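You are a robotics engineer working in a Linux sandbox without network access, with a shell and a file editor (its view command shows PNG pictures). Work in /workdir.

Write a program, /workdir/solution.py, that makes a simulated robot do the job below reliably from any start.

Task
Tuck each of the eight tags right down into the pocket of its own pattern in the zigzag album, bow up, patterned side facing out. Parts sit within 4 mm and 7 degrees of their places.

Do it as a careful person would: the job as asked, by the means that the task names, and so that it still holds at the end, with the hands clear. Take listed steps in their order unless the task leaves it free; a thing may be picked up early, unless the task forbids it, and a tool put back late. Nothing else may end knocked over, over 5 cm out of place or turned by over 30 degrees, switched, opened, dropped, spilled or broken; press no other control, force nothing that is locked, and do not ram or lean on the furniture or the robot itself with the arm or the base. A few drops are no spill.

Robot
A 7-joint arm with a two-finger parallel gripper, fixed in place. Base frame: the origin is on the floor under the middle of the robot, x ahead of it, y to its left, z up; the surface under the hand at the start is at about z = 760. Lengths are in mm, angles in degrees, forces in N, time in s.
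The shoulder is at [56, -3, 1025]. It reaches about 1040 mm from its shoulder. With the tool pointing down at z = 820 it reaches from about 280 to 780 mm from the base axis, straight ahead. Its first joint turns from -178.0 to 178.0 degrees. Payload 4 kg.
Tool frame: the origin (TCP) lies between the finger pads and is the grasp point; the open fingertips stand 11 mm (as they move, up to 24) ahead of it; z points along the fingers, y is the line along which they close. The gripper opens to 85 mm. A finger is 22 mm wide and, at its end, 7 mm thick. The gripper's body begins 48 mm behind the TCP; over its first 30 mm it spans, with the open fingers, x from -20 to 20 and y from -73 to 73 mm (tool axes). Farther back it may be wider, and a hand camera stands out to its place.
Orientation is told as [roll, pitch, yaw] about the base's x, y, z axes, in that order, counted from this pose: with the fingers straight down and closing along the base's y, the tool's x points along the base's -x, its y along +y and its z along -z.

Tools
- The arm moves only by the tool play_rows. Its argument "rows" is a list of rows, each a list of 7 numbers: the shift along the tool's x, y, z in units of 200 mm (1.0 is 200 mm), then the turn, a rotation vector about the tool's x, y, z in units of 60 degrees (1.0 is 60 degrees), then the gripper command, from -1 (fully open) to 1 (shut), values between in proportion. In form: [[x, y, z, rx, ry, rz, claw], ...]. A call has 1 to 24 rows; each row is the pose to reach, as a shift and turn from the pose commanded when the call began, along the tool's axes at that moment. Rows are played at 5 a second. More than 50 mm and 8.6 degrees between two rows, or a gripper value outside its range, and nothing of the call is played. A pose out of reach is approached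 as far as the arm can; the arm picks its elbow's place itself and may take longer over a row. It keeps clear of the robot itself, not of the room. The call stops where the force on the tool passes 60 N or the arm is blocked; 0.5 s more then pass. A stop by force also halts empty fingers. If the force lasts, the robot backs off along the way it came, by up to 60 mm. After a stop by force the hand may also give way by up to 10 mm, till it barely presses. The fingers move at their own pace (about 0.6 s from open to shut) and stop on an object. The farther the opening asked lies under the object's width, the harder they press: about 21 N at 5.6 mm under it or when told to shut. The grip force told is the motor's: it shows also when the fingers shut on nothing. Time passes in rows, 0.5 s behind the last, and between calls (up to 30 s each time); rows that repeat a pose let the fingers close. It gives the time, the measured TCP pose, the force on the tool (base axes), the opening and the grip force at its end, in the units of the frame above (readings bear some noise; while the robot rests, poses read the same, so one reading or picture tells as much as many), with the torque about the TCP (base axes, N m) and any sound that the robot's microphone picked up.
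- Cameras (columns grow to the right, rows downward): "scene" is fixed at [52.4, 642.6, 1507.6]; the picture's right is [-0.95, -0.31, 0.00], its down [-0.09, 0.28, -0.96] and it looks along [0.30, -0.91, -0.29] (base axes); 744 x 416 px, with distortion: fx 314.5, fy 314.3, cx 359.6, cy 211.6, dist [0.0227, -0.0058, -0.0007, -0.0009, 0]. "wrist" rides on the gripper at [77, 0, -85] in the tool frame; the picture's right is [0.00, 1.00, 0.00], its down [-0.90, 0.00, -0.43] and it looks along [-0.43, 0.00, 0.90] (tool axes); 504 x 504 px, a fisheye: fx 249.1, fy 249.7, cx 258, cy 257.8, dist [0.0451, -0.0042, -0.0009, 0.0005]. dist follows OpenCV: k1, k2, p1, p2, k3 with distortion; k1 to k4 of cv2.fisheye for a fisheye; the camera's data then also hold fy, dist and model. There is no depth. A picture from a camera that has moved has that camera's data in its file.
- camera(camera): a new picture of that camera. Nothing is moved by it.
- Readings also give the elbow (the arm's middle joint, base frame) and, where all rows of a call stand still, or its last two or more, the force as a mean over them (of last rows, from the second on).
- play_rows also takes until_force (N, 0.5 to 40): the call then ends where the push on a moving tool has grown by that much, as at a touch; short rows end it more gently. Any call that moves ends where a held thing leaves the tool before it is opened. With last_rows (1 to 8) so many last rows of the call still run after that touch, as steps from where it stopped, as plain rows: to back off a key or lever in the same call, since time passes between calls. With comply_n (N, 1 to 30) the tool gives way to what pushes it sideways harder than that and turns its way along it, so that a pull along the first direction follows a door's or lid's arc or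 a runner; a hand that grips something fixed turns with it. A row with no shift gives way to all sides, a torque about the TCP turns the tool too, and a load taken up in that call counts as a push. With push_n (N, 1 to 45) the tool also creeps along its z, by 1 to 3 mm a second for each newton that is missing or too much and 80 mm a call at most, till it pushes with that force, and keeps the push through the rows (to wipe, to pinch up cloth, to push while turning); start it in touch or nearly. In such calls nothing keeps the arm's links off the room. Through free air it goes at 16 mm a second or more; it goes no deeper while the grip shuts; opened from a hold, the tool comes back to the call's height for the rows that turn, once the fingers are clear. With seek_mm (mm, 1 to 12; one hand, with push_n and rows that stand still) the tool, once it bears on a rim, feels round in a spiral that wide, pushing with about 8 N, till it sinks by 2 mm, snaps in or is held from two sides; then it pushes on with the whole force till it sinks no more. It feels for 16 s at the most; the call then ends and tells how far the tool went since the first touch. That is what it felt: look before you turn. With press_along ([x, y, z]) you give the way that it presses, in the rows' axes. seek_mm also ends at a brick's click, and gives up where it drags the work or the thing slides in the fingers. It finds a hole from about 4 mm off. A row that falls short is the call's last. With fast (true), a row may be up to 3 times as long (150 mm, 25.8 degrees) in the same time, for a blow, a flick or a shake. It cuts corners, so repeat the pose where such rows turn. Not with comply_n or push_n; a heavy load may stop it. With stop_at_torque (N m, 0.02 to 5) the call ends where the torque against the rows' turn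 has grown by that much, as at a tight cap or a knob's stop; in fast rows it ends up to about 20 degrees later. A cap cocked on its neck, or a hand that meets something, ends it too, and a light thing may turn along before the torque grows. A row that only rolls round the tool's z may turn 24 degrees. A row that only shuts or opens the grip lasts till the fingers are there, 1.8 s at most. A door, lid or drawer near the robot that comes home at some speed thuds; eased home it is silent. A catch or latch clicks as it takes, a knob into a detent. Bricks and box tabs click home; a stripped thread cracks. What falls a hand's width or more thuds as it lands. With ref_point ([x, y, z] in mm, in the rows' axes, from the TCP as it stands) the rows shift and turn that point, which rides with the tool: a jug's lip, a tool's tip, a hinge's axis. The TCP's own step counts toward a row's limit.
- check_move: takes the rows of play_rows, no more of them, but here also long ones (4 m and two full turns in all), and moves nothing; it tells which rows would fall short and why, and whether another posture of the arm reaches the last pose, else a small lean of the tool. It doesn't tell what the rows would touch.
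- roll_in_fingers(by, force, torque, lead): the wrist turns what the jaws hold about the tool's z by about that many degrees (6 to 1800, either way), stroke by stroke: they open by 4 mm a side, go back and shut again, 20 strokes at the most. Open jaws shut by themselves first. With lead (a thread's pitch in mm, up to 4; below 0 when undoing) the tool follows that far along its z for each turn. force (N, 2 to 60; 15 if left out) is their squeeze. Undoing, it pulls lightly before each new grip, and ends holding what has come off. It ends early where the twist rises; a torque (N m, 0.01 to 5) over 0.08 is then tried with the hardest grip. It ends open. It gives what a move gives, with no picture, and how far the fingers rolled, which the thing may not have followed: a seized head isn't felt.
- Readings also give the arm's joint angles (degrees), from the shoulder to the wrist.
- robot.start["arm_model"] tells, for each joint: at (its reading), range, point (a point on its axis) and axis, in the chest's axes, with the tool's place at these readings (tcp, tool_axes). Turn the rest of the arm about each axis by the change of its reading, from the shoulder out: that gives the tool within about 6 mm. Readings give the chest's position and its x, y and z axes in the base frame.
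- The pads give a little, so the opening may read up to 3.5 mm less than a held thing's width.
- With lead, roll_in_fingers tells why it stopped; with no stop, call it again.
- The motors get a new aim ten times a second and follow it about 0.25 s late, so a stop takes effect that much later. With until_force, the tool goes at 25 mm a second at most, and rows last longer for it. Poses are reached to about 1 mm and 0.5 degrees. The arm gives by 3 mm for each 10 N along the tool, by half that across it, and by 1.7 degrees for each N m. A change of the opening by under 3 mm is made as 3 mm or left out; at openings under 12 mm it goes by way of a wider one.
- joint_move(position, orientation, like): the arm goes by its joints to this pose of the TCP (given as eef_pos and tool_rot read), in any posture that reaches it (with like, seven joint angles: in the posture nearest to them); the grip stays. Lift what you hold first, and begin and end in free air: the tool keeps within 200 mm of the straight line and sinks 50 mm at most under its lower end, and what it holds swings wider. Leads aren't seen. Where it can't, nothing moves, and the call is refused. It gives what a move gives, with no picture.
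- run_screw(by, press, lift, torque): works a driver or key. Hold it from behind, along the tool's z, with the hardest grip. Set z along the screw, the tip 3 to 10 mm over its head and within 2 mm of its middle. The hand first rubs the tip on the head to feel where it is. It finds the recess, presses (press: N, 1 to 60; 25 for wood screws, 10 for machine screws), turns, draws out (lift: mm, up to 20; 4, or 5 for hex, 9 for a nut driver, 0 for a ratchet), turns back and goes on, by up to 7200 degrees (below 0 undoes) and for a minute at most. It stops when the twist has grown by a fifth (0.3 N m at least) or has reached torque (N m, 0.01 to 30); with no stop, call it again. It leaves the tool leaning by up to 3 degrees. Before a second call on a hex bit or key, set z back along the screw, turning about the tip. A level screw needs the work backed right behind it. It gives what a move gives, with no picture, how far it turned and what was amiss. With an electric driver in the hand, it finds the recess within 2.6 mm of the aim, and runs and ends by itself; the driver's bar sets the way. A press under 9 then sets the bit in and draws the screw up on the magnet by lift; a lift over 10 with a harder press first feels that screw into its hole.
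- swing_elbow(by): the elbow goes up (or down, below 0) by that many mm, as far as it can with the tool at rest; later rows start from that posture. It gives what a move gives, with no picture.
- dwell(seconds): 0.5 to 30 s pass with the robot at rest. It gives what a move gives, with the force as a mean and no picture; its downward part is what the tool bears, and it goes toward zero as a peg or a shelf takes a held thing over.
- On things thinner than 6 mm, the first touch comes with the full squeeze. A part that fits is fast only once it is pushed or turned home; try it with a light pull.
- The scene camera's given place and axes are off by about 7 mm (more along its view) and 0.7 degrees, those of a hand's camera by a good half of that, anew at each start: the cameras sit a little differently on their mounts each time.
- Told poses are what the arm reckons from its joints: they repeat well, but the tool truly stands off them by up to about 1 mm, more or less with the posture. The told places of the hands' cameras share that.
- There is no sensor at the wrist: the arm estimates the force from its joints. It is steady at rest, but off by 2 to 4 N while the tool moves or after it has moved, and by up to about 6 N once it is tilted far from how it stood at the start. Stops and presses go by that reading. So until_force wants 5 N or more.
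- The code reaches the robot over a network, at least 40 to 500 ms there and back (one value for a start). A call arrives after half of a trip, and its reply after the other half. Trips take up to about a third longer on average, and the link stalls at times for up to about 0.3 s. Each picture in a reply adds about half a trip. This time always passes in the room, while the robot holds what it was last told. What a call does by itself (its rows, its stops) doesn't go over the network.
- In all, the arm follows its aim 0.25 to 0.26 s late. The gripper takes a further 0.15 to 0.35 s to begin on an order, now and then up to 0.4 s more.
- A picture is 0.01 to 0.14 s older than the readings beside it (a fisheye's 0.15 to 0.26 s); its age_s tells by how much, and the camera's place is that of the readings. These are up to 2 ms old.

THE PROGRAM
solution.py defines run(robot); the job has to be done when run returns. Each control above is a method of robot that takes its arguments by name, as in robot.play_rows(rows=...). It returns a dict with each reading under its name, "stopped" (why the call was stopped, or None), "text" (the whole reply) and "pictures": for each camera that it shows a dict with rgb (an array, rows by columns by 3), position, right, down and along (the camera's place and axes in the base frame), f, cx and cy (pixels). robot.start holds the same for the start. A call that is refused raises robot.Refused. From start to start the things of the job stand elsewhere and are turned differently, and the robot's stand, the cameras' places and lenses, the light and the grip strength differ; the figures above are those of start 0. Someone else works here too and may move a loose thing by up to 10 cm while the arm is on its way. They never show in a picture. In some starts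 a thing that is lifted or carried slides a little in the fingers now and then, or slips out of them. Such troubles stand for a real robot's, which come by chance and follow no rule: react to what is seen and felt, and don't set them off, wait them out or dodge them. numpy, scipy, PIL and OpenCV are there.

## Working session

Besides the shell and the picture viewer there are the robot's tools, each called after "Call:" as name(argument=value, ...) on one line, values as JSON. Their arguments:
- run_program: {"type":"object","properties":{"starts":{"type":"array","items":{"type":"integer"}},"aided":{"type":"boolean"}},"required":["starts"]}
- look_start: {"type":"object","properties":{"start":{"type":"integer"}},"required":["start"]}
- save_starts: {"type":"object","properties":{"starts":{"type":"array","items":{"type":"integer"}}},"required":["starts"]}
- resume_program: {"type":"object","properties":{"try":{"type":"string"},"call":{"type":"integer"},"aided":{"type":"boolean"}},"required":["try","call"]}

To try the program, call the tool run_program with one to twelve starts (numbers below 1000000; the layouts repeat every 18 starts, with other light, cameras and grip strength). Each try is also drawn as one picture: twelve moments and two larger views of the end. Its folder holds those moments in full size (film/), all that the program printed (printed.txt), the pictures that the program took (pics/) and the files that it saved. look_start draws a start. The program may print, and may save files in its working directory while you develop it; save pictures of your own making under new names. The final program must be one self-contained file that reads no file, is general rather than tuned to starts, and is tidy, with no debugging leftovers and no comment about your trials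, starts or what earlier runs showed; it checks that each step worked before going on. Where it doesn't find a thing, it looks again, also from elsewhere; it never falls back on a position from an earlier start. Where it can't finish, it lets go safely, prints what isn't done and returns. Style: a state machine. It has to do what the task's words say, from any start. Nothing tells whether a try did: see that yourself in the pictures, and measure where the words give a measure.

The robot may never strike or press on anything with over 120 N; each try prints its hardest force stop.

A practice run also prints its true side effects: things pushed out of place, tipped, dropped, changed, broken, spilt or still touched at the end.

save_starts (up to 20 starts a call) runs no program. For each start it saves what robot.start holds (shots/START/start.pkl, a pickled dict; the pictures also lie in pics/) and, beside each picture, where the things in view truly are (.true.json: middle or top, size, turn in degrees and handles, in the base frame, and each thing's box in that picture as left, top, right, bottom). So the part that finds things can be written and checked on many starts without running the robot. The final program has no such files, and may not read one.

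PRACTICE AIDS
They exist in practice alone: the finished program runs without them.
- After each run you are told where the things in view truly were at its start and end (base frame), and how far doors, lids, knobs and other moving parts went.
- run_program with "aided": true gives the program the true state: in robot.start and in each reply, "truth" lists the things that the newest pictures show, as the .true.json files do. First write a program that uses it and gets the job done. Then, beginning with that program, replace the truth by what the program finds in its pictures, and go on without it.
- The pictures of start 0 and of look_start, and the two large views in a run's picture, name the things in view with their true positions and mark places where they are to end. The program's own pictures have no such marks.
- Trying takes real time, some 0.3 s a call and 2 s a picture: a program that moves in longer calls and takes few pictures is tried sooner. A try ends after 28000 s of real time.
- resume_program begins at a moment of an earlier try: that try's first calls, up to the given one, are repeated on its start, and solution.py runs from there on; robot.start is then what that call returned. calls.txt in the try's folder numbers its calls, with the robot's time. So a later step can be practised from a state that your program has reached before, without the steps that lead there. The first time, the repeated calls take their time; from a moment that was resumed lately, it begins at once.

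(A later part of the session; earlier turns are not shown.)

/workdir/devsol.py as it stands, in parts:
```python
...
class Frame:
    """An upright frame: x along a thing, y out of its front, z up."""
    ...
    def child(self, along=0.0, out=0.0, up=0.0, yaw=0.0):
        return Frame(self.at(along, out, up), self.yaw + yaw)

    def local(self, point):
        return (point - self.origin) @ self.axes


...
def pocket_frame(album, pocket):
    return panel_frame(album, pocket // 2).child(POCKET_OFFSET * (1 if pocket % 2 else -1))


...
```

Call:
run_program(starts=[70001,81234,92346])

```text
start 70001: the program ran to its end; ended at 278 s after 191 calls; force stops 0; side effects: none; picture: runs/031_start70001/film.png
truly, at the start (base frame, mm): teal pocket tag middle [611.0, -52.0, 822.0], turned -133.0 degrees; pink pocket tag middle [536.0, -124.0, 822.0], turned -133.0 degrees; yellow pocket tag middle [679.0, 27.0, 822.0], turned -133.0 degrees; black pocket tag middle [464.0, -200.0, 822.0], turned 47.0 degrees; purple pocket tag middle [647.0, -14.0, 822.0], turned -133.0 degrees; green pocket tag middle [429.0, -237.0, 822.0], turned -133.0 degrees; red pocket tag middle [504.0, -165.0, 822.0], turned -133.0 degrees; blue pocket tag middle [575.0, -90.0, 822.0], turned 47.0 degrees; slotted batten middle [556.0, -107.0, 773.0], turned -133.0 degrees; album cover middle [531.0, -533.0, 822.0], turned to 139.3 degrees (shut 0.0, open 194.0); pocket album middle [668.0, -173.0, 812.0], turned -135.0 degrees; metal table lamp middle [767.0, -435.0, 1081.0], turned -135.0 degrees
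truly, at the end (base frame, mm): teal pocket tag middle [813.0, -54.0, 844.0], turned -153.0 degrees; pink pocket tag middle [765.0, -78.0, 844.0], turned -153.0 degrees; yellow pocket tag middle [724.0, -118.0, 844.0], turned -117.0 degrees; black pocket tag middle [700.0, -167.0, 844.0], turned -117.0 degrees; purple pocket tag middle [663.0, -204.0, 844.0], turned -153.0 degrees; green pocket tag middle [613.0, -228.0, 844.0], turned -154.0 degrees; red pocket tag middle [573.0, -268.0, 844.0], turned -118.0 degrees; blue pocket tag middle [549.0, -316.0, 844.0], turned -118.0 degrees; pocket album middle [674.0, -178.0, 812.0], turned -135.0 degrees; slotted batten middle [555.0, -107.0, 773.0], turned -134.0 degrees; metal table lamp cord middle [985.0, -73.0, 769.0]; metal table lamp middle [767.0, -435.0, 1081.0], turned -135.0 degrees; metal table lamp plug middle [1158.0, 168.0, 880.0], turned -45.0 degrees
truly, parts that move: album cover turns from 0 (shut) to 194 (open) degrees: 139.3 at the start, 139.3 to 139.3 on the way, 139.3 at the end; lamp shade turns from 0 (shut) to 360 (open) degrees: 0 at the start, 0 to 0 on the way, 0 at the end; lamp button slides from 0 (shut) to 4 (open) mm: -0 at the start, -0 to -0 on the way, -0 at the end; pink page turns from 0 (shut) to 186 (open) degrees: 10.6 at the start, 10.6 to 10.6 on the way, 10.6 at the end

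start 81234: the program ran to its end; ended at 354 s after 192 calls; force stops 0; side effects: none; picture: runs/031_start81234/film.png
truly, at the start (base frame, mm): teal pocket tag middle [514.0, -34.0, 822.0], turned -133.0 degrees; pink pocket tag middle [439.0, -106.0, 822.0], turned -133.0 degrees; yellow pocket tag middle [582.0, 45.0, 822.0], turned -133.0 degrees; black pocket tag middle [368.0, -182.0, 822.0], turned 47.0 degrees; purple pocket tag middle [550.0, 4.0, 822.0], turned -133.0 degrees; green pocket tag middle [332.0, -220.0, 822.0], turned -133.0 degrees; red pocket tag middle [407.0, -148.0, 822.0], turned -133.0 degrees; blue pocket tag middle [479.0, -72.0, 822.0], turned 47.0 degrees; slotted batten middle [459.0, -89.0, 773.0], turned -133.0 degrees
truly, at the end (base frame, mm): teal pocket tag middle [738.0, -123.0, 844.0], turned -153.0 degrees; pink pocket tag middle [691.0, -147.0, 844.0], turned -153.0 degrees; yellow pocket tag middle [650.0, -187.0, 844.0], turned -117.0 degrees; black pocket tag middle [626.0, -236.0, 844.0], turned -117.0 degrees; purple pocket tag middle [589.0, -273.0, 844.0], turned -153.0 degrees; green pocket tag middle [540.0, -297.0, 844.0], turned -153.0 degrees; red pocket tag middle [499.0, -338.0, 844.0], turned -117.0 degrees; blue pocket tag middle [476.0, -386.0, 844.0], turned -117.0 degrees; pocket album middle [600.0, -247.0, 812.0], turned -135.0 degrees; slotted batten middle [459.0, -89.0, 773.0], turned -133.0 degrees; metal table lamp cord middle [914.0, -144.0, 769.0]; metal table lamp middle [696.0, -506.0, 1081.0], turned -135.0 degrees
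truly, parts that move: lamp shade turns from 0 (shut) to 360 (open) degrees: 0 at the start, 0 to 0 on the way, 0 at the end; lamp button slides from 0 (shut) to 4 (open) mm: -0 at the start, -0 to -0 on the way, -0 at the end; album cover turns from 0 (shut) to 194 (open) degrees: 139.3 at the start, 139.3 to 139.3 on the way, 139.3 at the end; pink page turns from 0 (shut) to 186 (open) degrees: 10.6 at the start, 10.6 to 10.6 on the way, 10.6 at the end; gold dotted page turns from 0 (shut) to 178 (open) degrees: 3.2 at the start, 3.2 to 3.2 on the way, 3.2 at the end; teal page turns from 0 (shut) to 182 (open) degrees: 6.8 at the start, 6.8 to 6.8 on the way, 6.8 at the end

start 92346: the program ran to its end; ended at 309 s after 197 calls; force stops 0; side effects: none; picture: runs/031_start92346/film.png
truly, at the start (base frame, mm): teal pocket tag middle [540.0, -104.0, 822.0], turned -132.0 degrees; pink pocket tag middle [467.0, -178.0, 822.0], turned -132.0 degrees; yellow pocket tag middle [606.0, -23.0, 822.0], turned -132.0 degrees; black pocket tag middle [398.0, -255.0, 822.0], turned 48.0 degrees; purple pocket tag middle [575.0, -65.0, 822.0], turned -132.0 degrees; green pocket tag middle [363.0, -294.0, 822.0], turned -132.0 degrees; red pocket tag middle [436.0, -220.0, 822.0], turned -132.0 degrees; blue pocket tag middle [506.0, -142.0, 822.0], turned 48.0 degrees; slotted batten middle [486.0, -160.0, 773.0], turned -132.0 degrees
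truly, at the end (base frame, mm): teal pocket tag middle [740.0, -125.0, 844.0], turned -154.0 degrees; pink pocket tag middle [691.0, -149.0, 844.0], turned -154.0 degrees; yellow pocket tag middle [651.0, -186.0, 844.0], turned -118.0 degrees; black pocket tag middle [626.0, -235.0, 844.0], turned -118.0 degrees; purple pocket tag middle [587.0, -273.0, 844.0], turned -154.0 degrees; green pocket tag middle [540.0, -296.0, 844.0], turned -154.0 degrees; red pocket tag middle [499.0, -335.0, 844.0], turned -118.0 degrees; blue pocket tag middle [473.0, -384.0, 844.0], turned -118.0 degrees; pocket album middle [600.0, -247.0, 812.0], turned -136.0 degrees; slotted batten middle [487.0, -161.0, 773.0], turned -132.0 degrees; metal table lamp cord middle [914.0, -144.0, 769.0]; metal table lamp middle [696.0, -506.0, 1081.0], turned -135.0 degrees
truly, parts that move: lamp shade turns from 0 (shut) to 360 (open) degrees: 0 at the start, 0 to 0 on the way, 0 at the end; lamp button slides from 0 (shut) to 4 (open) mm: -0 at the start, -0 to -0 on the way, -0 at the end; album cover turns from 0 (shut) to 194 (open) degrees: 139.3 at the start, 139.3 to 139.3 on the way, 139.3 at the end; pink page turns from 0 (shut) to 186 (open) degrees: 10.6 at the start, 10.6 to 10.6 on the way, 10.6 at the end
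```

```bash
cd /workdir && cmp solution.py final_v2.py && echo same; for d in runs/031_*; do echo $d "printed: [$(cat $d/printed.txt)]" $(awk '{printf "%s", substr($4,1,1)}' $d/calls.txt | grep -o 'cpppp*cpcpcpcpc' | wc -l) re-reads; done
```

```text
same
runs/031_start70001 printed: [] 0 re-reads
runs/031_start81234 printed: [] 0 re-reads
runs/031_start92346 printed: [] 0 re-reads
```

```bash
cd /workdir && python3 - <<'E'
import numpy as np, final_v2 as S
D={70001:("813 -54 765 -78 724 -118 700 -167 663 -204 613 -228 573 -268 549 -316 674 -178",45),
81234:("738 -123 691 -147 650 -187 626 -236 589 -273 540 -297 499 -338 476 -386 600 -247",45),
92346:("740 -125 691 -149 651 -186 626 -235 587 -273 540 -296 499 -335 473 -384 600 -247",44)}
for k,(v,y) in D.items():
    P=np.array(v.split(),float).reshape(-1,2);alb=S.Frame(np.array([*P[8],760.]),y).child(out=-3.5)
    L=np.array([S.pocket_frame(alb,7-i).local(np.array([*P[i],844.]))[:2]-(0,2.5) for i in range(8)])
    print(k,'worst mm %.1f'%np.linalg.norm(L,axis=1).max())
print('album shift 70001 %.1f'%np.hypot(6,5))
E
```

```text
70001 worst mm 1.3
81234 worst mm 1.3
92346 worst mm 1.5
album shift 70001 7.8
```

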